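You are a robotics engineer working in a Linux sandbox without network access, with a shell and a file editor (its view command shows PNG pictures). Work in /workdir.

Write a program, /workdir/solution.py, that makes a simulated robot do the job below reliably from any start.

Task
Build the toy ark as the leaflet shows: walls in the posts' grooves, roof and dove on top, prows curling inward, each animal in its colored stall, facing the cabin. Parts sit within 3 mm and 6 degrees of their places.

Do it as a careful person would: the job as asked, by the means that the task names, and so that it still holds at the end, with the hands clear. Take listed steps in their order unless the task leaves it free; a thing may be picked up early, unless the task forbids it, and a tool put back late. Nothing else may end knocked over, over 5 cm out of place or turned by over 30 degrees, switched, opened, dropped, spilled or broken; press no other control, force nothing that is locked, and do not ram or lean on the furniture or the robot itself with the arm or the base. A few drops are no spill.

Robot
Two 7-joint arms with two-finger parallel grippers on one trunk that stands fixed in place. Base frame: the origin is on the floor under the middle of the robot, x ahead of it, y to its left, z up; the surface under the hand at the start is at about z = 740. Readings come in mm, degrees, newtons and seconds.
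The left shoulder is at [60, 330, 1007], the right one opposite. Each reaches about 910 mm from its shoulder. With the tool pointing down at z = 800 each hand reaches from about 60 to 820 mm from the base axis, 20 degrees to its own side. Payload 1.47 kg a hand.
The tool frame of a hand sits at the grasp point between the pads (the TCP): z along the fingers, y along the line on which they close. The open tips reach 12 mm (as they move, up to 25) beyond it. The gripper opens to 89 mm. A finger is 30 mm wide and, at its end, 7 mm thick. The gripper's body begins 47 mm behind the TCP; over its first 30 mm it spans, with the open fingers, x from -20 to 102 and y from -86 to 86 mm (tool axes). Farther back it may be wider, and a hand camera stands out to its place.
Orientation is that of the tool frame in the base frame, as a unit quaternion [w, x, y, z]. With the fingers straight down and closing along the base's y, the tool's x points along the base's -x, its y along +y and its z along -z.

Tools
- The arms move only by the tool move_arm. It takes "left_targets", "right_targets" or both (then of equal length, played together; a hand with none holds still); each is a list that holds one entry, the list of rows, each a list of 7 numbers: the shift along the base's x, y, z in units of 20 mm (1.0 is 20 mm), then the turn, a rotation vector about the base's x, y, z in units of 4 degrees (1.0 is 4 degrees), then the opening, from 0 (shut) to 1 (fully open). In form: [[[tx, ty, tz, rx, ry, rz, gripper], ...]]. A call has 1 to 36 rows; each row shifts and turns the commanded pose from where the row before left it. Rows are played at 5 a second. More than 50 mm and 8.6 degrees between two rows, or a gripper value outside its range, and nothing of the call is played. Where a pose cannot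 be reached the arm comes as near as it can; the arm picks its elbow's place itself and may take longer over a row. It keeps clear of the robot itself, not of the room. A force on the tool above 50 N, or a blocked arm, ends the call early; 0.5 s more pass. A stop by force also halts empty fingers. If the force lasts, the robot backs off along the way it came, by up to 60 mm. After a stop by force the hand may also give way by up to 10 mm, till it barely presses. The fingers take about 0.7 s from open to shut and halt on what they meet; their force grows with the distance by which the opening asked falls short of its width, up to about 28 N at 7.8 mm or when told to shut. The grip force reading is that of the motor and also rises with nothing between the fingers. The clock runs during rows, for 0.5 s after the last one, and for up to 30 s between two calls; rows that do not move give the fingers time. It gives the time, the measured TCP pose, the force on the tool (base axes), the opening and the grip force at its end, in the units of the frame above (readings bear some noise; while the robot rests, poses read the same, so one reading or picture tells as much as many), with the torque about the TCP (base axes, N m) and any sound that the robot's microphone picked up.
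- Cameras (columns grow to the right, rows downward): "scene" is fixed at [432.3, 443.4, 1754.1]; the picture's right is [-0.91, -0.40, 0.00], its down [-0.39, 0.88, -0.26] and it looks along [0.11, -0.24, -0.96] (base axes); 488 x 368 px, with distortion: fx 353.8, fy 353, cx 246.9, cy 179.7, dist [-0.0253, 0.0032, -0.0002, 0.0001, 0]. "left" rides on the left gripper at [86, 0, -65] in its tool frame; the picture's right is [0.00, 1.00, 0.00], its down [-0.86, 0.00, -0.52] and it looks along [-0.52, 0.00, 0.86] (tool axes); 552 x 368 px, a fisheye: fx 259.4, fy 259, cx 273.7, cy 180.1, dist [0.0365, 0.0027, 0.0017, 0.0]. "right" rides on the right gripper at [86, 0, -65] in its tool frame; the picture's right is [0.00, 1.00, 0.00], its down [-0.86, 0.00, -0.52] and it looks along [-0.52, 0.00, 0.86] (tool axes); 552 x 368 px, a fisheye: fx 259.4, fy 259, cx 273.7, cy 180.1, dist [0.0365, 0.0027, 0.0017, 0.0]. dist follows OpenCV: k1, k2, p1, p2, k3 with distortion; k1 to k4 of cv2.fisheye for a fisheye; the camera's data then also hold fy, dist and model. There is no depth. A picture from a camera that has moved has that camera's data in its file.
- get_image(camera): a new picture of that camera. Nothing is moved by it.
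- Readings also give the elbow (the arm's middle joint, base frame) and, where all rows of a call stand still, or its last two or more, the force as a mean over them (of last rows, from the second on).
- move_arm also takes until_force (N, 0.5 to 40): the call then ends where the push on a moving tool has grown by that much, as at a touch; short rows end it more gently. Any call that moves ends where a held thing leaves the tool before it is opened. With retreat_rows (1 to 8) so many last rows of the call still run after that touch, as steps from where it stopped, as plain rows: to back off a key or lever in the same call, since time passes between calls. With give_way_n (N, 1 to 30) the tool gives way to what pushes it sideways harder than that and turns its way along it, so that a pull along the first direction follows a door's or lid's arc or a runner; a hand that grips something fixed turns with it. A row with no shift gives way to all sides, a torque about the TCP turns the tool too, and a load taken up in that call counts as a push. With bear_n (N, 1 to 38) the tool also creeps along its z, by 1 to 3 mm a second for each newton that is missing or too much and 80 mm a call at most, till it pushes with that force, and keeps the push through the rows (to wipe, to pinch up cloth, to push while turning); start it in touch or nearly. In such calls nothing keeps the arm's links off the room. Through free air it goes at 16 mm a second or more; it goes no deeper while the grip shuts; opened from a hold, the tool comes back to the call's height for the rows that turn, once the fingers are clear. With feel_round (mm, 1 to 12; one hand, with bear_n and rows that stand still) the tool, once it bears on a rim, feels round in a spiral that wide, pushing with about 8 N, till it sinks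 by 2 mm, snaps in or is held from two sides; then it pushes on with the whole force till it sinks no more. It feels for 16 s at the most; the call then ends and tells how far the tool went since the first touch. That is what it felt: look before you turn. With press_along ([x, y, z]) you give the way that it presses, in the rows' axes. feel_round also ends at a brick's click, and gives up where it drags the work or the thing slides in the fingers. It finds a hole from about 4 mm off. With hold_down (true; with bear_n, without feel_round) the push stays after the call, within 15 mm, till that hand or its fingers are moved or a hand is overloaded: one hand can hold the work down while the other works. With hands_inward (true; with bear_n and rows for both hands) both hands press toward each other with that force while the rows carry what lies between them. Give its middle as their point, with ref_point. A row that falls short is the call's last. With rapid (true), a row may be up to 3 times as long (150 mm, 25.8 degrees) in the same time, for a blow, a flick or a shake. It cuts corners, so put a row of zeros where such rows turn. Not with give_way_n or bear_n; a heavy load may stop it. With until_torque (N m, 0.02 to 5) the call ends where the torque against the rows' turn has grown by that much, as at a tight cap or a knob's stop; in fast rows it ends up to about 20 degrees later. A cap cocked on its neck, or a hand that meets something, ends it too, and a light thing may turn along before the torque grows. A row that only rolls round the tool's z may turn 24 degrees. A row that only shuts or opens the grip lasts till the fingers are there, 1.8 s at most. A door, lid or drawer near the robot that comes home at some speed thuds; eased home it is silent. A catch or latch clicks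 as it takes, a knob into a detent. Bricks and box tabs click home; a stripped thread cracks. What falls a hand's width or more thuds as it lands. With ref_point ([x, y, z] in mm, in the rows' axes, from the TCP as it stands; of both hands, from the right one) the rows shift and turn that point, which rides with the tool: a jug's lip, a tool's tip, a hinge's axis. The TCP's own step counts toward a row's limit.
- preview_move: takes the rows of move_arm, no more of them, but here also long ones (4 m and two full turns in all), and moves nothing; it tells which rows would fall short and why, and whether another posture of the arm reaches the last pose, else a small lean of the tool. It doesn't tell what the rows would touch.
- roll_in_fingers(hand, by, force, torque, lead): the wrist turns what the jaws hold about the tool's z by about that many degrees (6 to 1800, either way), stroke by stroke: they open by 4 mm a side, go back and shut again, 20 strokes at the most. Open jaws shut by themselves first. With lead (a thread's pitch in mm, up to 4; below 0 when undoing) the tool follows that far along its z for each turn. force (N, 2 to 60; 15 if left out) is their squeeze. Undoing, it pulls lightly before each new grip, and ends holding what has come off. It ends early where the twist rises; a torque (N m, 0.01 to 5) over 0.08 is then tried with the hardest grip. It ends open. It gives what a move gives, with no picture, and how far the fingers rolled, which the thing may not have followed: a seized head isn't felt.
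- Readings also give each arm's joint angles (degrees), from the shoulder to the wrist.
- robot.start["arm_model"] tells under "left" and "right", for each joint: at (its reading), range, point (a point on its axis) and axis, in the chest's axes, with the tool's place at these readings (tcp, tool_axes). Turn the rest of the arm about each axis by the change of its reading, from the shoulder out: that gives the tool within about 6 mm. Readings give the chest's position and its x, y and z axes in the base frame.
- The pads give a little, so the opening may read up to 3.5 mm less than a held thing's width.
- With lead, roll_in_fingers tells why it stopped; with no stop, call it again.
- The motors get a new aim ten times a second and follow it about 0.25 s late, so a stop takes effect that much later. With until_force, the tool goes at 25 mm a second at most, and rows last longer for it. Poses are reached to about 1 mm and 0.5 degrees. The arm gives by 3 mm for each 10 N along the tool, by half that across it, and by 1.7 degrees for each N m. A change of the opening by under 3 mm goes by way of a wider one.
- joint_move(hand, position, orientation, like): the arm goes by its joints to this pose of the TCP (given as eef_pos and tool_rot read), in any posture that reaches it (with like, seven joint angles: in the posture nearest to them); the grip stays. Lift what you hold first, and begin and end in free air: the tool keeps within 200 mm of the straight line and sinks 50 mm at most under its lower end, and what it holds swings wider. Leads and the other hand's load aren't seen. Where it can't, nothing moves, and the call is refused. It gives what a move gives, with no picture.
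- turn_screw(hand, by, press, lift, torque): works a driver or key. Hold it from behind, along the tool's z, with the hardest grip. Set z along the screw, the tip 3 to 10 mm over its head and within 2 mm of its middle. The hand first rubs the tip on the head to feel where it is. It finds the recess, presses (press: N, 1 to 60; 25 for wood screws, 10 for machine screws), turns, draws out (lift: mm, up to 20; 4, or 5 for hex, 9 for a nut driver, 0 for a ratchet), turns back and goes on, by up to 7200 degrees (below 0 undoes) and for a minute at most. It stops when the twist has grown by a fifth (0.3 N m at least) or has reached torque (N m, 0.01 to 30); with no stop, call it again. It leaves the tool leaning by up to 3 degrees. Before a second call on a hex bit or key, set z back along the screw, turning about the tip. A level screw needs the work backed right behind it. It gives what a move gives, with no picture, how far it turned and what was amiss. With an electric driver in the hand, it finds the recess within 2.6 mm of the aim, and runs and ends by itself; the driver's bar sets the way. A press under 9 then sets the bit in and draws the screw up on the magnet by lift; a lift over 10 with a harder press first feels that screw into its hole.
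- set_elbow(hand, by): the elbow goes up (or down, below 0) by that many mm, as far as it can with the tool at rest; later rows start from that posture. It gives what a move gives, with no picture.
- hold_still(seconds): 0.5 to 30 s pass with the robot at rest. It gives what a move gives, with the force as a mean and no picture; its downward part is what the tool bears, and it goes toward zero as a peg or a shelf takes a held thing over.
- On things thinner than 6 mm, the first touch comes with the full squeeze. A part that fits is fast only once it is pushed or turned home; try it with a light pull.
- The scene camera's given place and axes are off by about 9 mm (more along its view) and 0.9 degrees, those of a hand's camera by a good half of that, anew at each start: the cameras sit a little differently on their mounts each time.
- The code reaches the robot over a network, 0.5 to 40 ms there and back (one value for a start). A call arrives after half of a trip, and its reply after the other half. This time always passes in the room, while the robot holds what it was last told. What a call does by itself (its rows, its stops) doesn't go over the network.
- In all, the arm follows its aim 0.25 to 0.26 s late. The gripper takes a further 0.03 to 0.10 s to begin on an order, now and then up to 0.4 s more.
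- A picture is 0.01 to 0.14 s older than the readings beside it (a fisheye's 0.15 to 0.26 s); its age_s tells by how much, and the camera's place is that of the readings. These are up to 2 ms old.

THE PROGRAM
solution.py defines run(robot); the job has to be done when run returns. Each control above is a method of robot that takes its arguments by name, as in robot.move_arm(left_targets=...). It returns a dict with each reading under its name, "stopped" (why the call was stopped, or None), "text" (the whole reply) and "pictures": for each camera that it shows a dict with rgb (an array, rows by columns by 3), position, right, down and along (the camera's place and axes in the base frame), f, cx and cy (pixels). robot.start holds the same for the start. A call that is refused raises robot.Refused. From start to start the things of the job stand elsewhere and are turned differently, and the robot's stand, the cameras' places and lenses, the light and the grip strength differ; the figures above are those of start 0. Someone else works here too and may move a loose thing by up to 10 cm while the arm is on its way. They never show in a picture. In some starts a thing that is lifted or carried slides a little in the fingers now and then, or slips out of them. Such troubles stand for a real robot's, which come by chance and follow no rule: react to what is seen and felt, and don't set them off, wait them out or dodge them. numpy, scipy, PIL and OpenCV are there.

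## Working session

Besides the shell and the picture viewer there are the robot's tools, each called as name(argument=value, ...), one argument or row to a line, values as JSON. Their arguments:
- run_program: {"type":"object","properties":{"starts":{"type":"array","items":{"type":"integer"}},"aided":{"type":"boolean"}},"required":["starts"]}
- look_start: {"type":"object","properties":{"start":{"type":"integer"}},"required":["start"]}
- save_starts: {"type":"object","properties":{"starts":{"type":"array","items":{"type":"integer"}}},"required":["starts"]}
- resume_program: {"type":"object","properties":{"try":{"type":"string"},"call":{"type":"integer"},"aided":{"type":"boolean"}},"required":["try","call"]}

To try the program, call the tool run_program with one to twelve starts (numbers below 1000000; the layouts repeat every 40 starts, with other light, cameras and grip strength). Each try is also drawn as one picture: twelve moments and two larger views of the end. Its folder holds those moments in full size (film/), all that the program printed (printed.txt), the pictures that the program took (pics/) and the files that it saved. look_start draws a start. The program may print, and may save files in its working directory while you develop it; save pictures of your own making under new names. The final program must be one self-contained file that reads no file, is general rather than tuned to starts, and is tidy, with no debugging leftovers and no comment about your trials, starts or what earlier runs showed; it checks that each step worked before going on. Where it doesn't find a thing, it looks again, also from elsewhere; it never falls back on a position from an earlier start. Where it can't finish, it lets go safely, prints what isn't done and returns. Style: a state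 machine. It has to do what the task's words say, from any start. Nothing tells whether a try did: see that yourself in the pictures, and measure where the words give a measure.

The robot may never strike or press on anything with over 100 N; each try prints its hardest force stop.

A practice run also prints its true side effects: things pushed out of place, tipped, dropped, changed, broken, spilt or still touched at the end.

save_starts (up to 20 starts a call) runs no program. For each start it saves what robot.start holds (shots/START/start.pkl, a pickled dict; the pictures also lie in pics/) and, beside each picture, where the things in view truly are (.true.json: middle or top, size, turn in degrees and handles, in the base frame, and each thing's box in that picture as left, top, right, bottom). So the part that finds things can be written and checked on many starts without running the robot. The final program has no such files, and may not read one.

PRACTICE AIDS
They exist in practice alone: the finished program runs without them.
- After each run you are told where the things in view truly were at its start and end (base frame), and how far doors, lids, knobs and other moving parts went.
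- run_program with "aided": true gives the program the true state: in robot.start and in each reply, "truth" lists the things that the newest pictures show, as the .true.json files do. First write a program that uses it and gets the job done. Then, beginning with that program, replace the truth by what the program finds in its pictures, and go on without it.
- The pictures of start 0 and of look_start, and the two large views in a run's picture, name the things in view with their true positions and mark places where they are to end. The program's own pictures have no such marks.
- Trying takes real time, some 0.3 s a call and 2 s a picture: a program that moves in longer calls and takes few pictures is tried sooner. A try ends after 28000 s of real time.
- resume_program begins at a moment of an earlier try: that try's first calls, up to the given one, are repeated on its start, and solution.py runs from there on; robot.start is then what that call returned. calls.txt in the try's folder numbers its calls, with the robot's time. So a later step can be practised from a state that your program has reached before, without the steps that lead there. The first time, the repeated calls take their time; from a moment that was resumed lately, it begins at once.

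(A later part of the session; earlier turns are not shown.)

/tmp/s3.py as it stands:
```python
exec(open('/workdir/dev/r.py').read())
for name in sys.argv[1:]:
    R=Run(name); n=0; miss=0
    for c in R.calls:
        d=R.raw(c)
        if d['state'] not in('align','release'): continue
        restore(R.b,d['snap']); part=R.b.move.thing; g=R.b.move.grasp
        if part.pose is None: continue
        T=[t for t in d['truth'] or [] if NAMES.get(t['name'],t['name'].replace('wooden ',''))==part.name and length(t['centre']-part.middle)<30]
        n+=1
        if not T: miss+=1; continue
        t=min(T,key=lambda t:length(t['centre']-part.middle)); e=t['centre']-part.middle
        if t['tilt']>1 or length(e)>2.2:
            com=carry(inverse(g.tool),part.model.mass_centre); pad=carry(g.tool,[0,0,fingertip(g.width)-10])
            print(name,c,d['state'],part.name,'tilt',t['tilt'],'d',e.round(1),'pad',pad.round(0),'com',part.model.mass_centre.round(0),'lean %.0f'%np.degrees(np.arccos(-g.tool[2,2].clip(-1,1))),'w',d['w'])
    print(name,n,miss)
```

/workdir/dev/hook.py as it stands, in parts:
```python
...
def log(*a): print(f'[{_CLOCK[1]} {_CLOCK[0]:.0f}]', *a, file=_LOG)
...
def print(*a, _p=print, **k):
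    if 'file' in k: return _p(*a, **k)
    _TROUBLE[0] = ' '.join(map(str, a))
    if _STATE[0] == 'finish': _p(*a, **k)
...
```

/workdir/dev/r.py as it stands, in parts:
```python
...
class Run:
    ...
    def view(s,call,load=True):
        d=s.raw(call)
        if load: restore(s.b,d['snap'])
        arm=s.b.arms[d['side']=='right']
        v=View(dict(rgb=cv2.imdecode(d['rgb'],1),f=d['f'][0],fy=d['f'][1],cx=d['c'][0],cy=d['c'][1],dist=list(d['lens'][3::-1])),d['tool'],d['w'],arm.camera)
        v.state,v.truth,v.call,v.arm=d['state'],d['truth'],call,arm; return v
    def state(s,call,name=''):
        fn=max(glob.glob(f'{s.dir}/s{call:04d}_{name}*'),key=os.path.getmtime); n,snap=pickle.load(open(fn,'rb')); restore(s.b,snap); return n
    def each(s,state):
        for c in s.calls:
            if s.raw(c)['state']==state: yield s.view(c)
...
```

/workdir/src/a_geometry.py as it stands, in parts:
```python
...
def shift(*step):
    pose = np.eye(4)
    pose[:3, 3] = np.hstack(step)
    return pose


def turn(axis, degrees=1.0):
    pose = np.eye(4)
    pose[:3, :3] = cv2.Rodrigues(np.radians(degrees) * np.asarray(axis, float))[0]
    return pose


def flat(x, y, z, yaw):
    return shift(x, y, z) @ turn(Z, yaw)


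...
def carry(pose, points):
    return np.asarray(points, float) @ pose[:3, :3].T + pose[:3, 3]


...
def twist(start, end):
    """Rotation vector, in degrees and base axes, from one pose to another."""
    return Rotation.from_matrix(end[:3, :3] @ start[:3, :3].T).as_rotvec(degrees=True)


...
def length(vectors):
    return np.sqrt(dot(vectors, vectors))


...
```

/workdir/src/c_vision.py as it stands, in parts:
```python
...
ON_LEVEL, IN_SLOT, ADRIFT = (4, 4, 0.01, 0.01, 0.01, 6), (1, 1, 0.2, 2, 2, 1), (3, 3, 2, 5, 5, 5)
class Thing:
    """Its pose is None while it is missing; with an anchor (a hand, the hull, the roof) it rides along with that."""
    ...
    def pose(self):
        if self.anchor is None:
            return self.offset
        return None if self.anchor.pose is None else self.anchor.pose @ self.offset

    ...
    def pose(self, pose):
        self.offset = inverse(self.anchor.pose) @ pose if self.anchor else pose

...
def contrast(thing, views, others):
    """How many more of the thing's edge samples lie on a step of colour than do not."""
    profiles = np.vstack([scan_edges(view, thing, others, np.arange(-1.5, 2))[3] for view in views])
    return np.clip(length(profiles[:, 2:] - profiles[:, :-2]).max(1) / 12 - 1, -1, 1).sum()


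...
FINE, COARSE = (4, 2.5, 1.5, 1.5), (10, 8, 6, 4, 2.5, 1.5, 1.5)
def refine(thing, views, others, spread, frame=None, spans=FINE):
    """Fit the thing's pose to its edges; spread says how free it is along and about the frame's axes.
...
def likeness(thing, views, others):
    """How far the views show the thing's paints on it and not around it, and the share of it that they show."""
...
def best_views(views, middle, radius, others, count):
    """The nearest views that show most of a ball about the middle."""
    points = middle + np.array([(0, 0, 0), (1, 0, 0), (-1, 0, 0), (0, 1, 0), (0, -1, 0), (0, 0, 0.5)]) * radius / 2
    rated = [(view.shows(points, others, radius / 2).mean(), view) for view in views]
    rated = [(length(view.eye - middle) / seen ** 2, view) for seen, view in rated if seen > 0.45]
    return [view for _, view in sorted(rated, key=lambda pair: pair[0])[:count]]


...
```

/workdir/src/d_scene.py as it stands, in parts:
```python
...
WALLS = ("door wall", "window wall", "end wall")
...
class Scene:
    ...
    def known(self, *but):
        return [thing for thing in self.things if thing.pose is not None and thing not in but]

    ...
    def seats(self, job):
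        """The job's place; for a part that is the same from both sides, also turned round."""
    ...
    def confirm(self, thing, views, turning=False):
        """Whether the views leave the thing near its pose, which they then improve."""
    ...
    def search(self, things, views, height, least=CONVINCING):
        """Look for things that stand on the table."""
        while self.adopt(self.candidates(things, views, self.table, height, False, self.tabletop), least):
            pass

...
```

View /workdir/view/a.png

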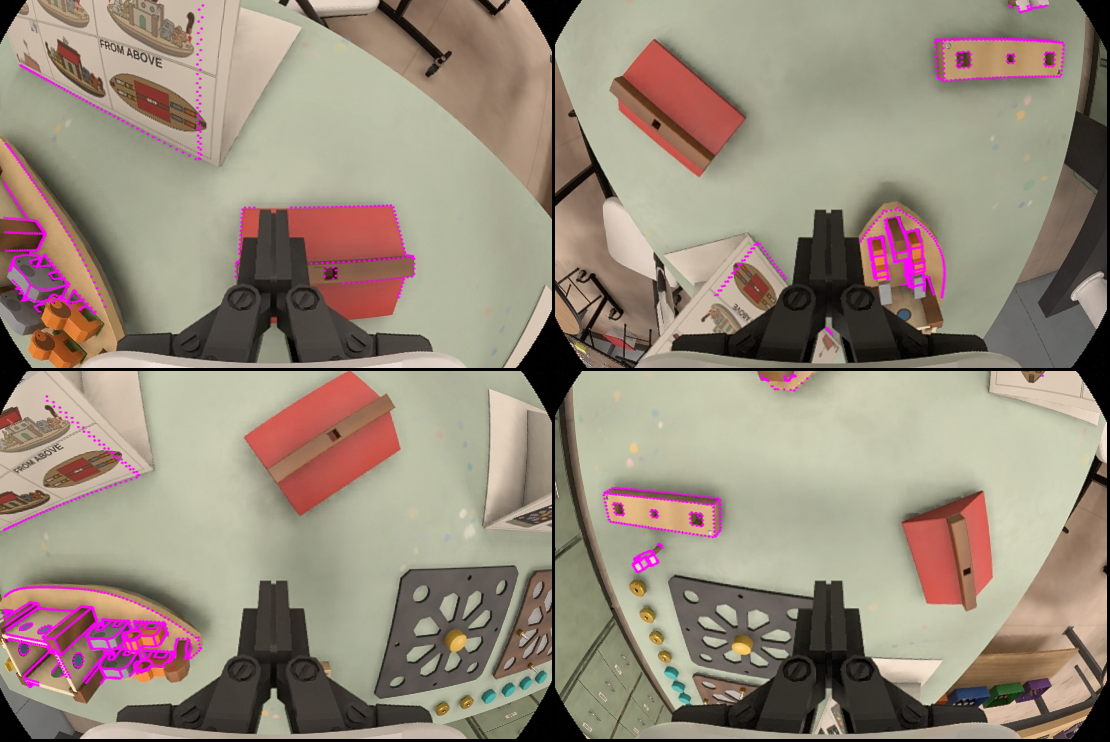

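```bash
cd /workdir && python - <<'E'
import cv2,numpy as np
a=[cv2.imread(f'runs/023_start9/film/{n}.png') for n in ('09_814s','10_952s','11_1063s')]
print(a[0].shape)
cv2.imwrite('view/a.png',np.hstack(a))
E
cat runs/023_start9/printed.txt; ls runs/023_start9/pics | tail -20
```

```text
(400, 640, 3)
Not done: 1 x post, 1 x roof, 1 x dove
622_left.json
622_left.png
626_right.json
626_right.png
629_right.json
629_right.png
633_right.json
633_right.png
637_left.json
637_left.png
640_left.json
640_left.png
643_left.json
643_left.png
647_right.json
647_right.png
650_right.json
650_right.png
653_right.json
653_right.png
```

View /workdir/view/a.png

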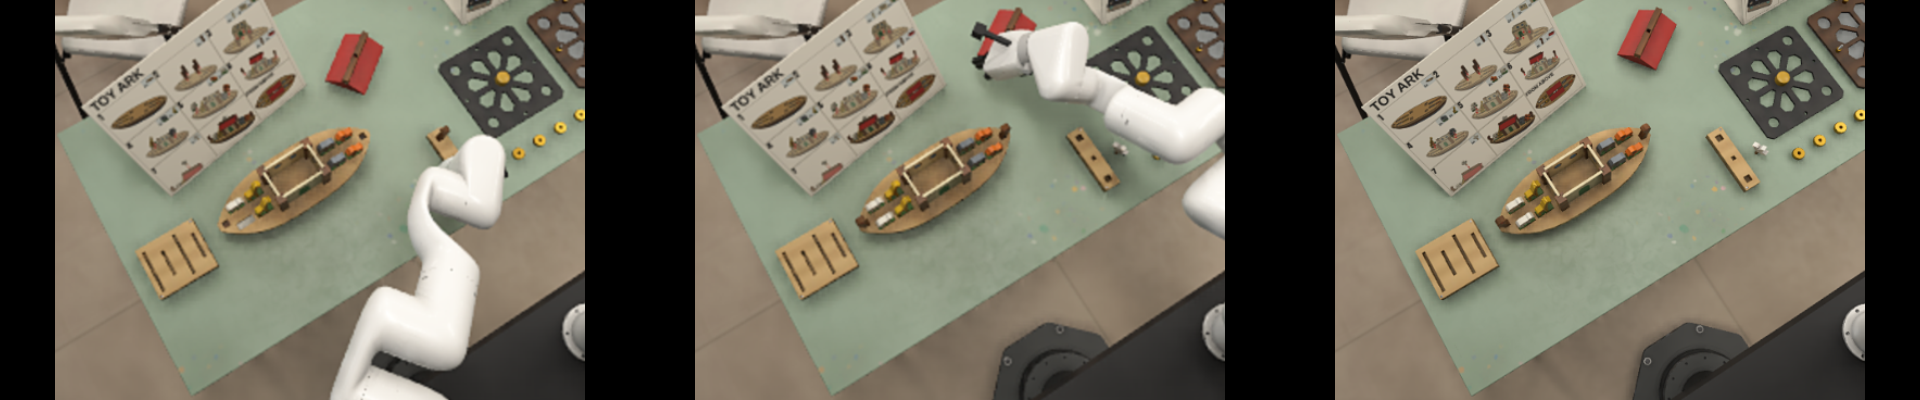

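```bash
cd /workdir && python /tmp/s3.py $(ls runs | grep -E "^02[23]") 2>&1 | cut -c1-170; grep -n -B4 -A8 "left the\|SETBACK" runs/023_start25/log.txt runs/023_start39/log.txt runs/022_start9/log.txt | cut -c1-210 | sed -E 's/ +/ /g; s/runs.//; s/.log.txt//' | head -90
```

```text
022_start2 0 0
022_start26 544 release prow tilt 0 d [ 2.1 -0.8  0.8] pad [ 7. -0. 41.] com [ 3. -0. 35.] lean 0 w 22.3
022_start26 625 release dove tilt 0 d [-0.3 -1.   2. ] pad [-1. -0. 37.] com [-1. -0. 30.] lean 24 w 20.4
022_start26 42 10
022_start5 0 0
022_start9 225 align door wall tilt 1 d [-0.3 -0.5 -4.8] pad [ 0. -0. 43.] com [ 0. -0. 36.] lean 0 w 6.1
022_start9 241 release door wall tilt 0 d [ 0.   0.2 -4.5] pad [ 0. -0. 43.] com [ 0. -0. 36.] lean 0 w 14.3
022_start9 256 align door wall tilt 0 d [-0.  -0.2 -5.2] pad [ 0. -0. 43.] com [ 0. -0. 36.] lean 0 w 6.1
022_start9 272 release door wall tilt 0 d [ 0.2 -0.5 -4.6] pad [ 0. -0. 43.] com [ 0. -0. 36.] lean 0 w 14.0
022_start9 287 align door wall tilt 1 d [ 0.3 -0.9 -5.2] pad [ 0. -0. 43.] com [ 0. -0. 36.] lean 0 w 6.1
022_start9 303 release door wall tilt 0 d [ 0.  -0.2 -4.7] pad [ 0. -0. 43.] com [ 0. -0. 36.] lean 0 w 13.9
022_start9 318 align door wall tilt 1 d [ 0.5 -1.2 -5.6] pad [ 0. -0. 43.] com [ 0. -0. 36.] lean 0 w 5.7
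022_start9 334 release door wall tilt 0 d [-0.2 -0.5 -4.9] pad [ 0. -0. 43.] com [ 0. -0. 36.] lean 0 w 13.8
022_start9 349 align door wall tilt 1 d [ 0.5 -0.7 -5.4] pad [ 0. -0. 43.] com [ 0. -0. 36.] lean 0 w 5.9
022_start9 365 release door wall tilt 0 d [ 0.5 -0.4 -5.1] pad [ 0. -0. 43.] com [ 0. -0. 36.] lean 0 w 13.8
022_start9 380 align door wall tilt 1 d [-0.3 -1.2 -5.4] pad [ 0. -0. 43.] com [ 0. -0. 36.] lean 0 w 5.9
022_start9 396 release door wall tilt 0 d [-0.3 -1.6 -5.2] pad [ 0. -0. 43.] com [ 0. -0. 36.] lean 0 w 14.0
022_start9 411 align door wall tilt 0 d [ 0.4 -0.8 -5.4] pad [ 0. -0. 43.] com [ 0. -0. 36.] lean 0 w 5.7
022_start9 427 release door wall tilt 0 d [ 0.4 -1.5 -4.7] pad [ 0. -0. 43.] com [ 0. -0. 36.] lean 0 w 14.0
022_start9 442 align door wall tilt 0 d [ 0.5 -0.5 -5.1] pad [ 0. -0. 43.] com [ 0. -0. 36.] lean 0 w 6.0
022_start9 458 release door wall tilt 0 d [-0.1 -1.4 -4.7] pad [ 0. -0. 43.] com [ 0. -0. 36.] lean 0 w 14.1
022_start9 470 align door wall tilt 0 d [ 0.1 -0.6 -5.1] pad [ 0. -0. 43.] com [ 0. -0. 36.] lean 0 w 6.1
022_start9 486 release door wall tilt 0 d [-0.3 -1.1 -4.7] pad [ 0. -0. 43.] com [ 0. -0. 36.] lean 0 w 14.2
022_start9 525 align end wall tilt 0 d [ 0.1  0.  -3.7] pad [ 0. -0. 43.] com [ 0. -0. 36.] lean 0 w 6.0
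022_start9 541 release end wall tilt 0 d [-0.2 -0.5 -3.5] pad [ 0. -0. 43.] com [ 0. -0. 36.] lean 0 w 13.9
022_start9 556 align end wall tilt 1 d [  0.7  -0.  -10.4] pad [ 0. -0. 43.] com [ 0. -0. 36.] lean 0 w 6.1
022_start9 572 release end wall tilt 0 d [  0.3   0.7 -10.2] pad [ 0. -0. 43.] com [ 0. -0. 36.] lean 0 w 13.9
022_start9 587 align end wall tilt 0 d [  0.4   0.4 -10.8] pad [ 0. -0. 43.] com [ 0. -0. 36.] lean 0 w 6.0
022_start9 603 release end wall tilt 0 d [  0.5   0.3 -10.2] pad [ 0. -0. 43.] com [ 0. -0. 36.] lean 0 w 13.9
022_start9 618 align end wall tilt 0 d [ -0.4   0.1 -10.5] pad [ 0. -0. 43.] com [ 0. -0. 36.] lean 0 w 6.2
022_start9 634 release end wall tilt 0 d [ -0.3   0.5 -10. ] pad [ 0. -0. 43.] com [ 0. -0. 36.] lean 0 w 13.9
022_start9 649 align end wall tilt 0 d [ -0.1   0.2 -10.3] pad [ 0. -0. 43.] com [ 0. -0. 36.] lean 0 w 5.8
022_start9 665 release end wall tilt 0 d [-0.6  0.4 -9.9] pad [ 0. -0. 43.] com [ 0. -0. 36.] lean 0 w 14.1
022_start9 680 align end wall tilt 0 d [ -0.9  -0.3 -10.4] pad [ 0. -0. 43.] com [ 0. -0. 36.] lean 0 w 6.0
022_start9 696 release end wall tilt 0 d [-0.7 -0.1 -9.8] pad [ 0. -0. 43.] com [ 0. -0. 36.] lean 0 w 13.9
022_start9 708 align end wall tilt 0 d [ -0.3  -0.5 -10. ] pad [ 0. -0. 43.] com [ 0. -0. 36.] lean 0 w 5.9
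022_start9 724 release end wall tilt 0 d [-0.7  0.  -9.6] pad [ 0. -0. 43.] com [ 0. -0. 36.] lean 0 w 14.2
022_start9 739 align end wall tilt 0 d [-1.5  0.1 -9.3] pad [ 0. -0. 43.] com [ 0. -0. 36.] lean 0 w 6.0
022_start9 755 release end wall tilt 0 d [-1.1  0.2 -9.3] pad [ 0. -0. 43.] com [ 0. -0. 36.] lean 0 w 14.2
022_start9 770 align end wall tilt 1 d [-1.2 -0.3 -9.7] pad [ 0. -0. 43.] com [ 0. -0. 36.] lean 0 w 6.1
022_start9 786 release end wall tilt 0 d [-1.3 -0.3 -9.1] pad [ 0. -0. 43.] com [ 0. -0. 36.] lean 0 w 14.0
022_start9 1107 align prow tilt 2 d [ 0.1  0.4 -8.7] pad [ 7. -0. 46.] com [ 3. -0. 35.] lean 24 w 14.0
022_start9 1124 release prow tilt 0 d [-0.1  0.5 -7.8] pad [ 7. -0. 46.] com [ 3. -0. 35.] lean 24 w 21.7
022_start9 1139 align prow tilt 2 d [ 0.4 -0.8 -8.5] pad [ 7. -0. 41.] com [ 3. -0. 35.] lean 0 w 14.0
022_start9 1157 release prow tilt 0 d [-0.8 -0.4 -7.8] pad [ 7. -0. 41.] com [ 3. -0. 35.] lean 0 w 22.6
022_start9 1172 align prow tilt 1 d [ 0.4 -0.4 -8.1] pad [ 7. -0. 41.] com [ 3. -0. 35.] lean 0 w 13.7
022_start9 1191 release prow tilt 0 d [-0.6 -0.3 -7.8] pad [ 7. -0. 41.] com [ 3. -0. 35.] lean 0 w 22.6
022_start9 1206 align prow tilt 1 d [ 0.5  0.3 -7.7] pad [ 7. -0. 41.] com [ 3. -0. 35.] lean 0 w 13.9
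022_start9 1222 release prow tilt 0 d [ 0.3  0.  -7.5] pad [ 7. -0. 41.] com [ 3. -0. 35.] lean 0 w 22.2
022_start9 1237 align prow tilt 1 d [ 0.6 -1.  -7.3] pad [ 7. -0. 41.] com [ 3. -0. 35.] lean 0 w 13.8
022_start9 1254 release prow tilt 0 d [ 0.1 -0.2 -7.6] pad [ 7. -0. 41.] com [ 3. -0. 35.] lean 0 w 22.2
022_start9 1269 align prow tilt 0 d [ 0.2 -0.3 -8.1] pad [ 7. -0. 41.] com [ 3. -0. 35.] lean 0 w 13.9
022_start9 1287 release prow tilt 0 d [ 0.   0.2 -7.3] pad [ 7. -0. 41.] com [ 3. -0. 35.] lean 0 w 22.5
022_start9 1302 align prow tilt 2 d [-0.6 -1.3 -7.3] pad [ 7. -0. 41.] com [ 3. -0. 35.] lean 0 w 14.2
022_start9 1320 release prow tilt 0 d [-0.2 -0.1 -7.2] pad [ 7. -0. 41.] com [ 3. -0. 35.] lean 0 w 22.1
022_start9 1335 align prow tilt 1 d [ 0.3 -0.8 -7.6] pad [ 7. -0. 41.] com [ 3. -0. 35.] lean 0 w 13.9
022_start9 1352 release prow tilt 0 d [ 0.2  0.  -7. ] pad [ 7. -0. 41.] com [ 3. -0. 35.] lean 0 w 22.4
022_start9 1367 align prow tilt 3 d [ 0.5 -1.6 -7.3] pad [ 7. -0. 41.] com [ 3. -0. 35.] lean 0 w 14.2
022_start9 1391 release prow tilt 0 d [-0.  -1.2 -7. ] pad [ 7. -0. 41.] com [ 3. -0. 35.] lean 0 w 22.4
022_start9 84 10
023_start0 40 10
023_start1 40 10
023_start2 40 10
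023_start24 290 align window wall tilt 2 d [  0.4  -0.5 -16. ] pad [ 0. -0. 60.] com [ 0. -0. 36.] lean 36 w 6.0
023_start24 480 align giraffe tilt 2 d [ 0.  -0.3 -3.1] pad [-11.  -0.  36.] com [ 2. -0. 29.] lean 12 w 13.8
023_start24 656 align prow tilt 3 d [ 0.4  1.3 -0.9] pad [ 7. -0. 58.] com [ 3. -0. 35.] lean 36 w 14.0
023_start24 44 14
023_start25 425 align giraffe tilt 4 d [ 0.2 -1.3 -4.4] pad [-11.  -0.  36.] com [ 2. -0. 29.] lean 12 w 14.0
023_start25 623 align prow tilt 0 d [ 0.5 -1.1 -2.5] pad [ 7. -0. 41.] com [ 3. -0. 35.] lean 0 w 13.9
023_start25 648 align prow tilt 3 d [-0.4  0.4 -1.2] pad [ 7. -0. 58.] com [ 3. -0. 35.] lean 36 w 13.9
023_start25 660 align prow tilt 2 d [-0.3 -0.2 -5.9] pad [ 7. -0. 58.] com [ 3. -0. 35.] lean 36 w 13.9
023_start25 45 8
023_start31 542 align sheep tilt 2 d [ 0.2  0.1 -2.8] pad [-6. -0. 26.] com [-0. -0. 18.] lean 0 w 14.1
023_start31 554 align sheep tilt 3 d [ 0.   0.6 -2.5] pad [-6. -0. 26.] com [-0. -0. 18.] lean 0 w 14.1
023_start31 686 align roof tilt 3 d [-0.5 -0.1 -2.9] pad [21.  0. 52.] com [-0.  0. 20.] lean 24 w 16.1
023_start31 47 10
023_start36 44 12
023_start39 198 align post tilt 1 d [ 2.  -0.3 -4.6] pad [-0.  1. 58.] com [ 1.  1. 41.] lean 0 w 19.9
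023_start39 209 release post tilt 0 d [ 2.6 -0.9  0.8] pad [-0.  1. 58.] com [ 1.  1. 41.] lean 0 w 28.2
023_start39 272 align door wall tilt 2 d [-0.5  0.9 -2.1] pad [-15.  -0.  46.] com [ 0. -0. 36.] lean 12 w 6.0
023_start39 56 10
023_start5 548 align prow tilt 22 d [-0.3 -6.3  0.9] pad [ 7. -0. 58.] com [ 3. -0. 35.] lean 36 w 13.9
023_start5 565 align prow tilt 22 d [-0.3 -5.9  0.3] pad [ 7. -0. 58.] com [ 3. -0. 35.] lean 36 w 13.9
023_start5 626 release dove tilt 0 d [-2.2 -1.1  0.2] pad [-1. -0. 37.] com [-1. -0. 30.] lean 24 w 20.5
023_start5 43 11
023_start6 250 align window wall tilt 1 d [ -0.2   0.4 -14.8] pad [ 0. -0. 43.] com [ 0. -0. 36.] lean 0 w 6.3
023_start6 277 align door wall tilt 0 d [ 0.5  0.4 -3.8] pad [ 0. -0. 43.] com [ 0. -0. 36.] lean 0 w 6.1
023_start6 305 align end wall tilt 1 d [-0.4  0.6 -5.9] pad [ 0. -0. 43.] com [ 0. -0. 36.] lean 0 w 6.4
023_start6 333 align end wall tilt 0 d [ 0.3  0.2 -2.6] pad [ 0. -0. 43.] com [ 0. -0. 36.] lean 0 w 6.0
023_start6 514 align sheep tilt 4 d [-0.  -0.3 -1.6] pad [-6. -0. 26.] com [-0. -0. 18.] lean 0 w 14.4
023_start6 44 12
023_start8 46 12
023_start9 36 10
023_start25-157-[441 749] confirm release giraffe True 1.55 [-1.2 -0.03 -0.01 -0.77 -1.06 0.22] TRUE [ 0. 0.1 -0.3] yaw -0 tilt 0
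023_start25-158-[441 749] ===== right lion [495.2 56.3 739.8] yaw -21.6 up [-0. -0. 1.] cost 0.9 lean 0 0 -> [ 712. -174. 787.] tool [-6. -0. 42.]
023_start25-159-[448 767] confirm approach lion True 1.61 [-0.45 0.03 -0. -0. -0. -0.57] 
023_start25-160-[452 775] picked w 13.9 dev [-0.07 -0. -0.14 -0. -0.09 -0. ]
023_start25:161:[454 780] STOP joint_move stopped (right hand): the held thing left the tool; the commanded pose is now the measured one
023_start25:162:[454 780] TEXT joint_move stopped (right hand): the held thing left the tool; the commanded pose is now the measured one
023_start25:163:[454 780] SETBACK in transport transport: the right arm was stopped (right hand): the held thing left the tool; the commanded pose is now the measured one
023_start25-164-[454 780] state recover
023_start25-165-[457 782] state search
023_start25-166-[466 795] search cpu 2 missing []
023_start25-167-[466 795] ===== right lion [509. 217.1 739.8] yaw -107.0 up [-0. 0. 1.] cost 1.5 lean 12 12 -> [ 712. -174. 787.] tool [-3. -0. 44.]
023_start25-168-[471 805] confirm approach lion True 1.67 [ 0.18 -0. -0. 0. 0. -0.83] 
023_start25-169-[475 813] picked w 13.9 dev [-0.02 0. -0.07 0. -0.06 0. ]
023_start25-170-[480 822] confirm align hull True 1.73 [-1.91 -0.08 -0. -0. -0. 0.11] TRUE [ 0.5 -0.2 0.2] yaw -0 tilt 0
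023_start25-171-[480 822] slippage 0.0 
--
023_start39-330-[852 1555] confirm release sheep True 1.32 [ 0.09 0.21 -0. 0.32 0.27 0.22] TRUE [-0.5 0.5 0.3] yaw 179 tilt 0
023_start39-331-[852 1555] ===== left sheep [514.9 89.9 739.2] yaw -0.1 up [0. 0. 1.] cost 1.0 lean 0 0 -> [651. 89. 787.] tool [-6. -0. 41.]
023_start39-332-[858 1577] confirm approach sheep True 1.48 [ 1.16 -0.07 0. 0. -0. 0.13] TRUE [0.2 0.2 0.8] yaw 0 tilt 0
023_start39-333-[862 1585] picked w 13.8 dev [ 0.43 0. -0.16 0. 0.11 0. ]
023_start39:334:[864 1589] STOP joint_move stopped (left hand): the held thing left the tool; the commanded pose is now the measured one
023_start39:335:[864 1589] TEXT joint_move stopped (left hand): the held thing left the tool; the commanded pose is now the measured one
023_start39:336:[864 1589] SETBACK in transport transport: the left arm was stopped (left hand): the held thing left the tool; the commanded pose is now the measured one
023_start39-337-[864 1589] state recover
023_start39-338-[867 1592] state search
023_start39-339-[881 1613] search cpu 2 missing []
023_start39-340-[881 1613] state inspect
023_start39-341-[912 1672] confirm inspect hull True 1.58 [ 1.23 0.9 -0. -0. 0. 0.19] TRUE [-0. 0.2 0.8] yaw -1 tilt 0
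023_start39-342-[912 1672] confirm inspect post True 1.81 [ 0.18 0.07 -0. -0.19 -0.31 0.2 ] TRUE [-0.7 0.6 0.8] yaw -1 tilt 0
023_start39-343-[912 1672] confirm inspect post True 1.77 [ 0.35 -0.03 -0.02 0.2 -0.31 0.15] TRUE [-0.7 0.5 0.9] yaw -1 tilt 0
023_start39-344-[912 1672] confirm inspect post True 1.59 [ 0.06 0.16 -0. -0.01 -0.01 -0.24] TRUE [-0.4 0.2 0.8] yaw 0 tilt 0
--
022_start9-462-[977 1596] confirm release sheep True 1.80 [ 0.14 0.18 0.01 1.76 -0.74 0.21] TRUE [-0.7 -0.2 -0.3] yaw -1 tilt 0
022_start9-463-[977 1596] ===== left sheep [ 480.9 -209.8 739.8] yaw 73.8 up [ 0. -0. 1.] cost 1.0 lean 0 0 -> [659. 186. 787.] tool [-6. -0. 41.]
022_start9-464-[983 1609] confirm approach sheep True 1.57 [-0.02 0.16 -0. -0. -0. -0.79] TRUE [0. 0.1 0.2] yaw 1 tilt 0
022_start9-465-[987 1617] picked w 14.2 dev [-0.36 0. -1.4 0. 0.41 0. ]
022_start9:466:[989 1621] STOP joint_move stopped (left hand): the held thing left the tool; the commanded pose is now the measured one
022_start9:467:[989 1621] TEXT joint_move stopped (left hand): the held thing left the tool; the commanded pose is now the measured one
022_start9:468:[989 1621] SETBACK in transport transport: the left arm was stopped (left hand): the held thing left the tool; the commanded pose is now the measured one
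022_start9-469-[989 1621] state recover
022_start9-470-[992 1625] state search
022_start9-471-[1007 1644] search cpu 1 missing []
022_start9-472-[1007 1644] ===== left sheep [513.6 -90.7 739.8] yaw 115.3 up [0. 0. 1.] cost 1.0 lean 0 0 -> [659. 186. 787.] tool [-6. -0. 41.]
022_start9-473-[1014 1661] confirm approach sheep True 1.62 [ 0.19 -0.29 0. -0. 0. -0.35] TRUE [-0.4 0.8 0.2] yaw 0 tilt 0
022_start9-474-[1018 1669] picked w 13.8 dev [ 0.33 0. -2.3 0. 0.06 0. ]
022_start9:475:[1019 1671] STOP move_arm stopped in row 3 (left hand): the held thing left the tool; the commanded pose is now the measured one
022_start9:476:[1019 1671] TEXT move_arm stopped in row 3 (left hand): the held thing left the tool; the commanded pose is now the measured one
022_start9:477:[1019 1671] SETBACK in transport transport: the left arm was stopped in row 3 (left hand): the held thing left the tool; the commanded pose is now the measured one
022_start9-478-[1019 1671] state recover
022_start9-479-[1022 1674] state search
022_start9-480-[1037 1694] search cpu 1 missing []
022_start9-481-[1037 1694] ===== left sheep [515.3 -88.3 739.8] yaw 114.2 up [0. 0. 1.] cost 1.0 lean 0 0 -> [659. 186. 787.] tool [-6. -0. 41.]
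022_start9-482-[1044 1710] confirm approach sheep True 1.68 [-0.18 0.13 0. 0. 0. -0.26] TRUE [-0. -0.1 0.2] yaw 0 tilt 0
022_start9-483-[1048 1718] picked w 13.7 dev [-0.03 0. 0.6 0. -0.22 0. ]
022_start9-484-[1053 1727] confirm align hull True -9.00 [ 0. -0. 0. 0. 0. -0.] TRUE [ 0.1 -0.1 0.2] yaw 1 tilt 0
022_start9-485-[1053 1727] inhand 0.59 82 [ 0.3 0.07 0.86 -0.09 -2.61 -0.01] px 1.1 TRUE [-0.2 0.3 -0. ] yaw -0 tilt 1
```

```bash
cd /workdir && cat > /tmp/st1.py <<'E'
import re,glob,collections,numpy as np
Z=collections.defaultdict(list); RUB=collections.defaultdict(list); FIRST=collections.defaultdict(list)
for f in sorted(glob.glob('runs/023_*/log.txt')):
    name=None
    for l in open(f):
        m=re.search(r'===== \w+ ([a-z ]+) \[',l)
        if m: name=m.group(1)+(' STOP' if 'STOP' in l else ''); rubs=0; first=None; wd=0
        if ' rub ' in l: rubs+=1
        if 'state withdraw' in l: wd+=1
        m=re.search(r'glide True \[([^\]]*)\]',l)
        if m and first is None: first=float(m.group(1).split()[2])
        m=re.search(r'seated at \[([^\]]*)\]',l)
        if m: Z[name].append(float(m.group(1).split()[2])); RUB[name].append(f'{rubs}'+'w'*wd); FIRST[name].append(first)
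for k in Z:
    print(k,len(Z[k]),'z',np.round(np.percentile(Z[k],[0,10,50,90,100]),1),'rubs',dict(collections.Counter(RUB[k])))
    print('    first',sorted(round(x,1) for x in FIRST[k] if x is not None and x>-5))
E
python /tmp/st1.py; cat /tmp/t8.py
```

```text
post 48 z [-0.8 -0.2  0.   0.2  1.5] rubs {'1': 24, '2': 12, '0': 10, '4': 1, '3': 1}
    first [-3.4, -2.0, -1.8, -1.8, -1.8, -1.7, -1.7, -1.6, -1.5, -1.4, -1.3, -1.3, -1.2, -1.2, -1.2, -1.1, -1.1, -1.1, -1.0, -1.0, -1.0, -1.0, -1.0, -1.0, -1.0, -0.8, -0.8, -0.8, -0.7, -0.7, -0.7, -0.6, -0.6, -0.5, -0.4, -0.4, 0.1, 0.8]
window wall 12 z [-0.2 -0.1  0.1  1.7 15.2] rubs {'0': 10, '2': 2}
    first [14.5]
door wall 12 z [-0.4 -0.3  0.2  3.3  4.7] rubs {'0': 10, '2': 2}
    first [0.7]
end wall 24 z [-0.3 -0.1  0.2  0.5  6.9] rubs {'0': 21, '2': 2, '1': 1}
    first []
elephant 24 z [-0.7 -0.7 -0.4  1.1  3.2] rubs {'0': 16, '1': 5, '4w': 2, '2': 1}
    first [-4.9, -3.4, -3.3, -1.7, -1.5, -1.4, -0.7, -0.5]
giraffe 24 z [-1.6 -0.7 -0.4  0.5  2. ] rubs {'0': 12, '1': 9, '5': 1, '2': 2}
    first [-4.3, -2.3, -1.7, -1.2, -1.1, -1.1, -1.0, -0.7, -0.7, -0.6, -0.3, 0.1]
lion 23 z [-0.8 -0.7 -0.5 -0.2  0.8] rubs {'1': 13, '0': 7, '3': 2, '2': 1}
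    first [-1.8, -1.5, -1.3, -1.2, -1.1, -1.0, -1.0, -1.0, -0.9, -0.8, -0.8, -0.7, -0.3, 0.0, -0.0]
sheep 26 z [-0.7 -0.6 -0.4 -0.1  2.8] rubs {'0': 12, '2': 2, '1': 8, '3': 3, '4w': 1}
    first [-3.7, -3.5, -1.3, -1.3, -1.2, -1.0, -0.9, -0.9, -0.8, -0.8, -0.7, -0.6, -0.3, 0.2, 4.4]
prow 24 z [-0.4 -0.1  0.1  0.6  1.8] rubs {'1': 13, '0': 7, '5': 1, '3w': 1, '2': 2}
    first [-1.7, -1.7, -1.5, -1.5, -1.4, -1.4, -1.1, -1.1, -1.1, -1.0, -1.0, -1.0, -0.8, -0.6, 1.2]
roof 11 z [-0.9 -0.2  0.1  0.2  0.4] rubs {'0': 11}
    first []
dove 11 z [-0.2  0.2  0.2  0.3  0.3] rubs {'1': 5, '0': 6}
    first [-1.6, -0.8, -0.8, -0.7, -0.7]
giraffe STOP 6 z [-0.8 -0.5 -0.   0.2  0.2] rubs {'0': 6}
    first [-0.8, -0.2, -0.1, 0.1, 0.1, 0.2]
sheep STOP 10 z [-0.2 -0.2  0.2  0.5  0.6] rubs {'0': 10}
    first [-0.2, -0.2, 0.1, 0.1, 0.1, 0.2, 0.2, 0.4, 0.5, 0.6]
prow STOP 2 z [0.1 0.1 0.1 0.1 0.1] rubs {'0': 2}
    first [0.1]
elephant STOP 3 z [0.  0.  0.  0.1 0.1] rubs {'0': 3}
    first [0.0, -0.0, 0.1]
exec(open('/workdir/dev/h.py').read())
for st in map(int,sys.argv[1:]):
    cams={'left':Cam(),'right':Cam()}; V=sum([loadviews(r,cams) for r in RUNS[st]],[]); t=time.process_time(); learn(V); S=Scene()
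    far=[v for v in V if v.tag=='survey'] or V
    S.search([S.hull],far,DECK,least=.6)
    if S.hull.pose is None: print(st,'no hull'); continue
    calibrate(S.hull,far,[],(10,7,4)); sh=calibrate(S.hull,V,[],(10,8,6,4,2.5,1.5,1.5)); S.table=S.hull.pose[2,3]
    S.search_fixtures(V); S.search_parts(V); msg=[]
    for T in truth_of(st):
        c=[x for x in S.known() if x.name==T.name]
        if not c: continue
        x=min(c,key=lambda x:length(x.middle-T.middle)); e=length((x.middle-T.middle)[:2]); a=(heading(x.pose[:3,0])-heading(T.pose[:3,0])+180)%360-180
        if T.name in WALLS+('roof',): a=(a+90)%180-90
        if e>1.3 or abs(a)>2: msg.append(f'{T.name} {e:.1f} {a:.0f}')
    print(st,'%.2f'%sh,round(time.process_time()-t),'missing',[x.name for x in S.missing()],msg,' '.join(f'{x.name[:3]}{x.merit:.2f}' for x in S.known() if x.merit<1.25),flush=True)
import resource; print('MB',resource.getrusage(0).ru_maxrss//1000)
```

```bash
cd /workdir && cat > /tmp/f1.py <<'E'
exec(open('/workdir/dev/r.py').read())
def both(S,part,views,spread):
    out=[]; others=S.known(part); m=part.model
    for yaw in (0,180):
        t=Thing(part.name,part.pose@flat(*m.middle,yaw)@shift(-m.middle),spread)
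        sh,n=refine(t,views,others,spread); out.append((sh,n,likeness(t,views,others)[0],contrast(t,views,others)))
    a,b=out; return ((a[0]-.5)-(b[0]-.5)*b[1]/a[1], a[2]-b[2], (a[3]-b[3])/a[1], a[0]+a[2])
for name in sys.argv[1:]:
    R=Run(name); S=R.S
    sv=list(R.each('survey'))+list(R.each('search')); 
    first=min(int(f.split('/')[-1][1:5]) for f in glob.glob(R.dir+'/s*_approach.pkl')); sv=[v for v in sv if v.call<=first]
    R.state(first,'approach'); txt=[]
    for p in S.parts:
        if p.name in('sheep','lion','elephant','dove') and p.pose is not None:
            near=best_views(sv,p.middle,p.model.radius,S.known(p),5); r=both(S,p,near,ON_LEVEL)
            if p.name=='sheep' or r[0]+r[1]<.2: txt.append('%s e%.2f p%.2f c%.2f m%.2f'%(p.name[:2],*r))
    print(name,'SURVEY',' | '.join(txt))
    iv=list(R.each('inspect'))[:6]
    if iv:
        R.view(iv[-1].call); txt=[]
        for p in S.parts:
            if p.name in('sheep','lion','elephant','dove') and p.job:
                near=best_views(iv,p.middle,p.model.radius,S.known(p),4); r=both(S,p,near,IN_SLOT)
                if p.name=='sheep' or r[0]+r[1]<.1: txt.append('%s e%.2f p%.2f c%.2f m%.2f'%(p.name[:2],*r))
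        print(name,'  INSP',' | '.join(txt))
E
python /tmp/f1.py $(ls runs | grep -E "^023")
```

```text
023_start0 SURVEY sh e0.18 p0.22 c0.15 m1.43 | sh e0.15 p0.12 c0.12 m1.39
023_start0   INSP el e0.12 p-0.06 c0.09 m1.08 | el e0.10 p-0.03 c0.11 m1.01 | sh e0.19 p-0.05 c0.14 m1.20 | sh e0.19 p0.03 c0.14 m1.37
023_start1 SURVEY el e0.10 p0.08 c0.07 m1.40 | sh e0.26 p0.17 c0.37 m1.48
023_start1   INSP sh e0.16 p0.10 c0.12 m1.01 | sh e0.13 p0.06 c-0.02 m0.89
023_start2 SURVEY sh e0.22 p0.08 c0.16 m1.42 | sh e0.21 p0.13 c0.18 m1.40
023_start2   INSP sh e0.12 p0.09 c0.06 m1.33 | sh e0.18 p0.09 c0.03 m1.37
023_start24 SURVEY sh e0.26 p0.19 c0.20 m1.36 | sh e0.23 p0.04 c0.14 m1.31
023_start24   INSP sh e0.19 p0.00 c0.13 m1.37 | sh e0.07 p-0.02 c0.07 m1.14
023_start25 SURVEY sh e0.21 p0.15 c0.23 m1.52 | sh e0.27 p0.15 c0.15 m1.46
023_start25   INSP el e0.10 p-0.03 c0.04 m1.19 | sh e0.10 p0.01 c0.17 m1.30 | sh e0.08 p0.02 c0.08 m1.27
023_start31 SURVEY sh e0.23 p0.09 c0.18 m1.47 | sh e0.24 p0.13 c0.14 m1.47
023_start31   INSP sh e0.14 p0.08 c0.17 m1.34 | sh e0.12 p0.02 c-0.00 m1.35
023_start36 SURVEY sh e0.29 p0.19 c0.19 m1.42 | sh e0.20 p0.01 c0.09 m1.33
023_start36   INSP sh e0.08 p0.12 c0.06 m1.28 | sh e0.05 p-0.09 c-0.02 m1.13
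023_start39 SURVEY sh e0.19 p0.08 c0.14 m1.36 | sh e0.25 p0.21 c0.22 m1.35
023_start39   INSP el e0.10 p-0.04 c-0.01 m1.11 | sh e0.14 p-0.17 c0.08 m1.09 | sh e0.09 p-0.07 c0.01 m1.06
023_start5 SURVEY sh e0.31 p0.25 c0.25 m1.53 | sh e0.19 p0.19 c0.11 m1.41
023_start5   INSP sh e0.17 p0.04 c0.08 m1.43 | sh e0.15 p0.05 c0.15 m1.32
023_start6 SURVEY el e0.16 p0.03 c0.15 m1.25 | sh e0.19 p0.15 c0.20 m1.52 | sh e0.15 p0.05 c0.16 m1.31
023_start6   INSP el e0.07 p0.01 c0.04 m1.11 | sh e0.16 p0.06 c0.12 m1.36 | sh e0.15 p0.25 c0.01 m1.34
023_start8 SURVEY sh e0.31 p0.20 c0.22 m1.44 | sh e0.22 p0.09 c0.15 m1.35
023_start8   INSP el e0.10 p-0.03 c0.05 m1.22 | sh e0.16 p0.06 c0.04 m1.28 | sh e0.17 p-0.07 c0.15 m1.27
023_start9 SURVEY sh e0.17 p0.09 c0.12 m1.39 | sh e0.21 p0.20 c0.12 m1.37
023_start9   INSP sh e0.20 p0.11 c0.17 m1.30 | sh e0.09 p0.15 c0.07 m1.38
```

```bash
cd /workdir && grep -n -A14 "=====.*giraffe" runs/023_start31/log.txt | cut -c1-170 | sed -E 's/ +/ /g' | head -50; cat > /tmp/f2.py <<'E'
exec(open('/workdir/dev/r.py').read())
def fit(S,part,views,pose,spread,spans=FINE):
    t=Thing(part.name,pose); others=S.known(part)
    sh,n=refine(t,views,others,spread,shift(t.middle),spans); return (sh-.5)*n,n,t
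for name in sys.argv[1:]:
    R=Run(name); S=R.S
    iv=list(R.each('inspect'))[:6]
    if not iv: continue
    R.view(iv[-1].call); txt=[]; S.confirm(S.hull,iv)
    for p in S.parts:
        if p.job and p.name not in WALLS+('post',):
            seat=min(S.seats(p.job),key=lambda s:length(twist(s.pose,p.pose)))
            near=best_views(iv,p.middle,p.model.radius,S.known(p),4)
            a,n,t0=fit(S,p,near,seat.pose,(1,1,.2,1,1,1))
            alt=[fit(S,p,near,seat.pose@shift(0,0,3)@turn(ax,d),ADRIFT) for ax,d in ((Y,9),(Y,-9),(X,12),(X,-12),(Y,0))]
            b,_,t=max(alt,key=lambda r:r[0]); off=(length(t.middle-carry(seat.pose,p.model.middle)),length(twist(seat.pose,t.pose)))
            txt.append(f'{p.name[:2]} {a/n+.5:.2f} {(b-a)/n:+.2f} {off[0]:.1f}/{off[1]:.0f}')
    print(name,' | '.join(txt))
E
python /tmp/f2.py $(ls runs | grep -E "^023")
```

```text
28:[78 114] ===== left giraffe [581.3 148. 739.8] yaw 60.8 up [0. 0. 1.] cost 1.4 lean 0 0 -> [475. -35. 740.] STOP tool [-11. -0. 48.]
29-[84 154] confirm approach giraffe True 1.64 [ 0.67 -0.25 0. -0. 0. 0.96] TRUE [-0.3 -0.4 0.2] yaw -1 tilt 0
30-[88 163] picked w 13.9 dev [-0.67 0. -0.47 0. 0.04 0. ]
31-[93 170] slippage 0.0 TRUE [-0.4 0.2 -0. ] yaw -0 tilt 0
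32-[97 176] glide True [-0.08 -0.18 -0.25 0. 0.3 0.11] [0.4 0.5 0.4]
33-[97 176] seated at [-0.08 -0.18 -0.25 0. 0.3 0.11] F [0.4 0.5 0.4]
34-[101 181] confirm release giraffe True 1.68 [ 0.18 -0.07 0. -0. 0. 0.39] TRUE [-0.2 0.1 0.2] yaw -0 tilt 0
35-[101 181] ===== left hull [716.3 14.1 739.8] yaw -94.8 up [-0. -0. 1.] cost 0.9 lean 14 PULL tool [-144. -47. 67.]
36-[107 192] confirm approach hull True 1.80 [ 0.36 0. -0. -0. -0. -0.06] TRUE [-0.3 0.2 0.2] yaw -0 tilt 0
37-[107 192] state drag
38-[112 201] state search
39-[122 214] search cpu 1 missing []
40-[122 214] ===== right hull [701.4 16.3 739.8] yaw -86.3 up [ 0. -0. 1.] cost 0.9 lean 14 PULL tool [144. -47. 67.]
41-[128 224] confirm approach hull True 1.79 [ 0.08 -0.15 -0. -0. 0. -0.1 ] TRUE [-0.3 -0.2 0.2] yaw 0 tilt 0
42-[128 224] state drag
--
151:[422 738] ===== left giraffe [475.2 -35.1 739.8] yaw 0.4 up [0. 0. 1.] cost 1.5 lean 0 0 -> [715. 111. 787.] tool [-11. -0. 48.]
152-[429 752] confirm approach giraffe True 1.59 [ 0.13 -0.07 -0. -0. -0. -0.18] TRUE [-0.3 0.1 0.2] yaw -0 tilt 0
153-[433 760] picked w 14.0 dev [-0.33 0. -0.47 0. -0.34 0. ]
154-[438 771] confirm align hull True 1.66 [ 0.43 0.26 0. -0. 0. -0.05] TRUE [0.2 0.1 0.2] yaw -0 tilt 0
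155-[438 771] slippage 0.0 TRUE [-0.3 0.2 -0.2] yaw 0 tilt 0
156-[442 777] glide False [ 0.32 -0.28 -4.81 0. 0.02 -0.17] [-0.3 0.6 0.2]
157-[443 778] glide False [ 0.32 0.06 -7.11 0.16 0.02 -0.17] [ 0.2 -0.4 2. ]
158-[444 779] glide True [ 0.32 -0.18 -7.11 0. 0.02 -0.17] [ 0.9 0.2 -0.5]
159-[444 779] seated at [ 0.32 -0.18 -0.61 0. 0.02 -0.17] F [ 0.9 0.2 -0.5]
160-[448 785] confirm release giraffe True 1.60 [-1.19 -0.24 0.02 -0.16 0.56 0.08] TRUE [ 0.4 -0.7 -0.3] yaw -0 tilt 0
161:[448 785] ===== right giraffe [ 586.8 -254.1 739.8] yaw 20.7 up [ 0. -0. 1.] cost 5.3 lean 24 24 -> [674. 111. 787.] tool [ 8. -0. 81.]
162-[455 802] confirm approach giraffe True 1.55 [-0.17 0.11 -0. -0. 0. 0.31] 
163-[459 810] picked w 13.9 dev [-0.35 0. -0.01 0. -0.01 0. ]
164-[464 821] confirm align hull True 1.77 [ 0.2 -0.33 -0. -0. -0. -0.11] TRUE [0.6 0.3 0.2] yaw 0 tilt 0
165-[464 821] slippage -13.0 TRUE [ 42.7 0.2 -65.2] yaw 0 tilt 0
166-[468 827] glide False [ 0.37 -0.46 -4.18 -0.08 0.17 -0.29] [ 0.7 -0.4 0.4]
167-[469 828] glide True [ 0.27 -0.46 -4.28 -0.08 0.17 -0.29] [0. 0.1 0.5]
168-[470 830] rub 0.6 [-0.72 0.42 -4.65 0.09 0.35 -0.24] [0.2 0.6 4.3]
169-[471 831] glide True [-0.59 0.02 -4.56 -0.15 0.27 -0.19] [-0.1 -0.4 0.2]
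170-[472 834] rub 1.2 [-0.82 0.37 -4.64 -0.01 0.41 -0.3 ] [1. 0.9 5.6]
171-[473 835] glide True [-0.72 -0.01 -4.55 -0.23 0.35 -0.17] [ 0.4 -0.2 1.7]
172-[473 835] seated at [-0.72 -0.01 1.95 -0.23 0.35 -0.17] F [ 0.4 -0.2 1.7]
173-[477 840] confirm release giraffe True 1.36 [-0.74 -0.14 -0.01 0.3 -0.65 0.14] TRUE [42.7 -0.9 -0.3] yaw -0 tilt 0
174-[477 840] ===== right lion [ 469.7 -268.4 739.8] yaw 33.6 up [-0. 0. 1.] cost 1.0 lean 0 0 -> [ 715. -129. 787.] tool [-6. -0. 42.]
175-[482 854] confirm approach lion True 1.80 [ 1.05 0.85 0. -0. 0. -0.18] 
023_start0 el 0.70 +0.05 1.6/1 | el 0.62 +0.16 1.6/2 | gi 0.66 -0.02 0.6/1 | gi 0.75 +0.02 0.5/1 | li 0.73 -0.01 0.6/2 | li 0.65 -0.02 0.2/2 | sh 0.67 +0.01 0.7/3 | sh 0.81 -0.01 0.8/1 | pr 0.72 -0.00 0.5/1 | pr 0.76 +0.01 0.6/1 | ro 0.71 +0.00 0.8/1 | do 0.74 +0.00 0.7/2
023_start1 el 0.73 -0.00 1.0/1 | el 0.77 +0.02 1.1/1 | gi 0.78 +0.01 1.1/1 | gi 0.63 -0.01 0.9/1 | li 0.70 -0.00 1.0/1 | li 0.71 +0.03 1.3/2 | sh 0.71 +0.05 1.8/2 | sh 0.71 -0.00 1.3/1 | pr 0.80 +0.00 1.3/1 | pr 0.74 +0.03 0.8/1 | ro 0.77 +0.01 1.1/1 | do 0.69 -0.09 1.3/1
023_start2 el 0.77 -0.00 0.7/2 | el 0.72 +0.03 0.9/2 | gi 0.80 +0.03 1.3/2 | gi 0.69 -0.01 0.7/1 | li 0.72 +0.04 0.7/3 | li 0.82 -0.01 0.9/2 | sh 0.83 +0.03 0.4/1 | sh 0.74 -0.02 0.0/0 | pr 0.81 -0.01 0.9/1 | pr 0.83 -0.00 0.5/1 | ro 0.81 +0.02 0.9/1 | do 0.80 -0.02 1.3/0
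023_start24 el 0.70 +0.01 0.4/1 | el 0.68 +0.04 0.8/2 | gi 0.71 +0.04 0.7/2 | gi 0.57 +0.01 0.9/1 | li 0.58 +0.07 0.6/2 | li 0.74 +0.02 0.8/2 | sh 0.77 +0.01 0.6/1 | sh 0.63 -0.03 0.7/1 | pr 0.80 +0.01 0.5/1 | pr 0.75 +0.01 0.8/2 | ro 0.74 +0.01 1.4/1 | do 0.67 +0.01 1.5/1
023_start25 el 0.80 +0.00 0.7/1 | el 0.75 +0.07 1.2/3 | gi 0.73 +0.03 1.1/1 | gi 0.63 +0.03 1.1/2 | li 0.67 +0.02 0.8/1 | sh 0.65 +0.15 1.2/3 | sh 0.69 +0.01 0.6/2 | pr 0.81 -0.00 1.3/1 | pr 0.76 +0.01 0.2/1 | ro 0.73 -0.01 1.0/0 | do 0.73 -0.00 1.1/1
023_start31 el 0.82 +0.01 0.5/1 | el 0.73 +0.05 0.5/2 | gi 0.50 +0.02 6.3/8 | gi 0.64 +0.02 0.8/1 | li 0.69 -0.02 0.7/2 | li 0.72 +0.02 1.0/2 | sh 0.76 -0.01 0.6/2 | sh 0.73 -0.00 0.3/1 | pr 0.79 +0.00 0.5/1 | pr 0.80 +0.01 0.5/1 | ro 0.78 +0.01 1.1/1 | do 0.83 +0.00 0.6/1
023_start36 el 0.80 +0.02 1.1/2 | el 0.79 +0.03 0.8/3 | gi 0.71 +0.00 0.4/1 | gi 0.65 -0.01 0.9/1 | li 0.76 +0.01 0.6/1 | li 0.67 +0.01 0.9/1 | sh 0.72 -0.01 0.4/2 | sh 0.70 +0.01 0.9/2 | pr 0.81 +0.01 0.8/1 | pr 0.81 -0.00 0.5/0 | ro 0.76 +0.01 1.2/1 | do 0.77 +0.03 0.9/1
023_start39 el 0.71 -0.03 1.1/1 | el 0.69 +0.07 0.6/3 | gi 0.60 -0.00 0.4/1 | gi 0.72 +0.04 0.5/2 | li 0.60 +0.02 0.6/1 | li 0.79 +0.02 0.9/2 | sh 0.72 +0.03 0.8/1 | sh 0.62 -0.00 0.3/1 | pr 0.72 -0.03 0.9/2 | pr 0.71 +0.02 0.7/1 | ro 0.75 +0.01 1.7/1 | do 0.79 -0.01 0.7/1
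023_start5 el 0.77 +0.00 0.8/1 | el 0.76 +0.00 0.6/1 | gi 0.77 +0.04 1.0/1 | gi 0.73 +0.01 1.0/1 | li 0.65 +0.03 1.0/1 | li 0.72 +0.02 0.9/1 | sh 0.77 -0.01 0.4/1 | sh 0.68 +0.03 0.1/1 | pr 0.84 +0.00 0.6/0 | pr 0.37 -0.02 4.6/14 | ro 0.75 -0.01 1.8/1 | do 0.77 +0.01 2.6/1
023_start6 el 0.68 +0.04 0.7/1 | el 0.67 +0.04 0.4/1 | gi 0.81 +0.01 1.0/1 | gi 0.70 +0.02 1.1/1 | li 0.66 +0.01 1.1/2 | li 0.66 +0.02 0.4/2 | sh 0.84 -0.01 0.6/1 | sh 0.71 -0.01 0.7/0 | pr 0.75 +0.01 0.5/1 | pr 0.77 +0.01 0.6/1 | ro 0.76 +0.03 1.0/1 | do 0.74 +0.01 1.5/1
023_start8 el 0.70 +0.01 0.7/2 | el 0.77 -0.02 1.2/1 | gi 0.83 -0.01 0.6/1 | gi 0.72 +0.00 0.9/1 | li 0.63 +0.03 1.3/1 | li 0.70 +0.00 2.1/1 | sh 0.75 +0.00 0.3/1 | sh 0.79 -0.03 0.5/1 | pr 0.78 +0.03 1.0/1 | pr 0.82 -0.01 1.3/1 | ro 0.76 -0.01 0.7/1 | do 0.74 +0.01 0.8/1
023_start9 el 0.71 +0.01 0.2/1 | el 0.78 +0.01 0.5/1 | gi 0.69 +0.02 0.6/1 | gi 0.68 -0.00 0.8/1 | li 0.72 +0.04 1.2/2 | li 0.63 +0.03 0.8/2 | sh 0.69 +0.02 0.1/1 | sh 0.71 -0.03 0.8/2 | pr 0.85 -0.03 0.9/1 | pr 0.82 +0.02 0.5/1
```

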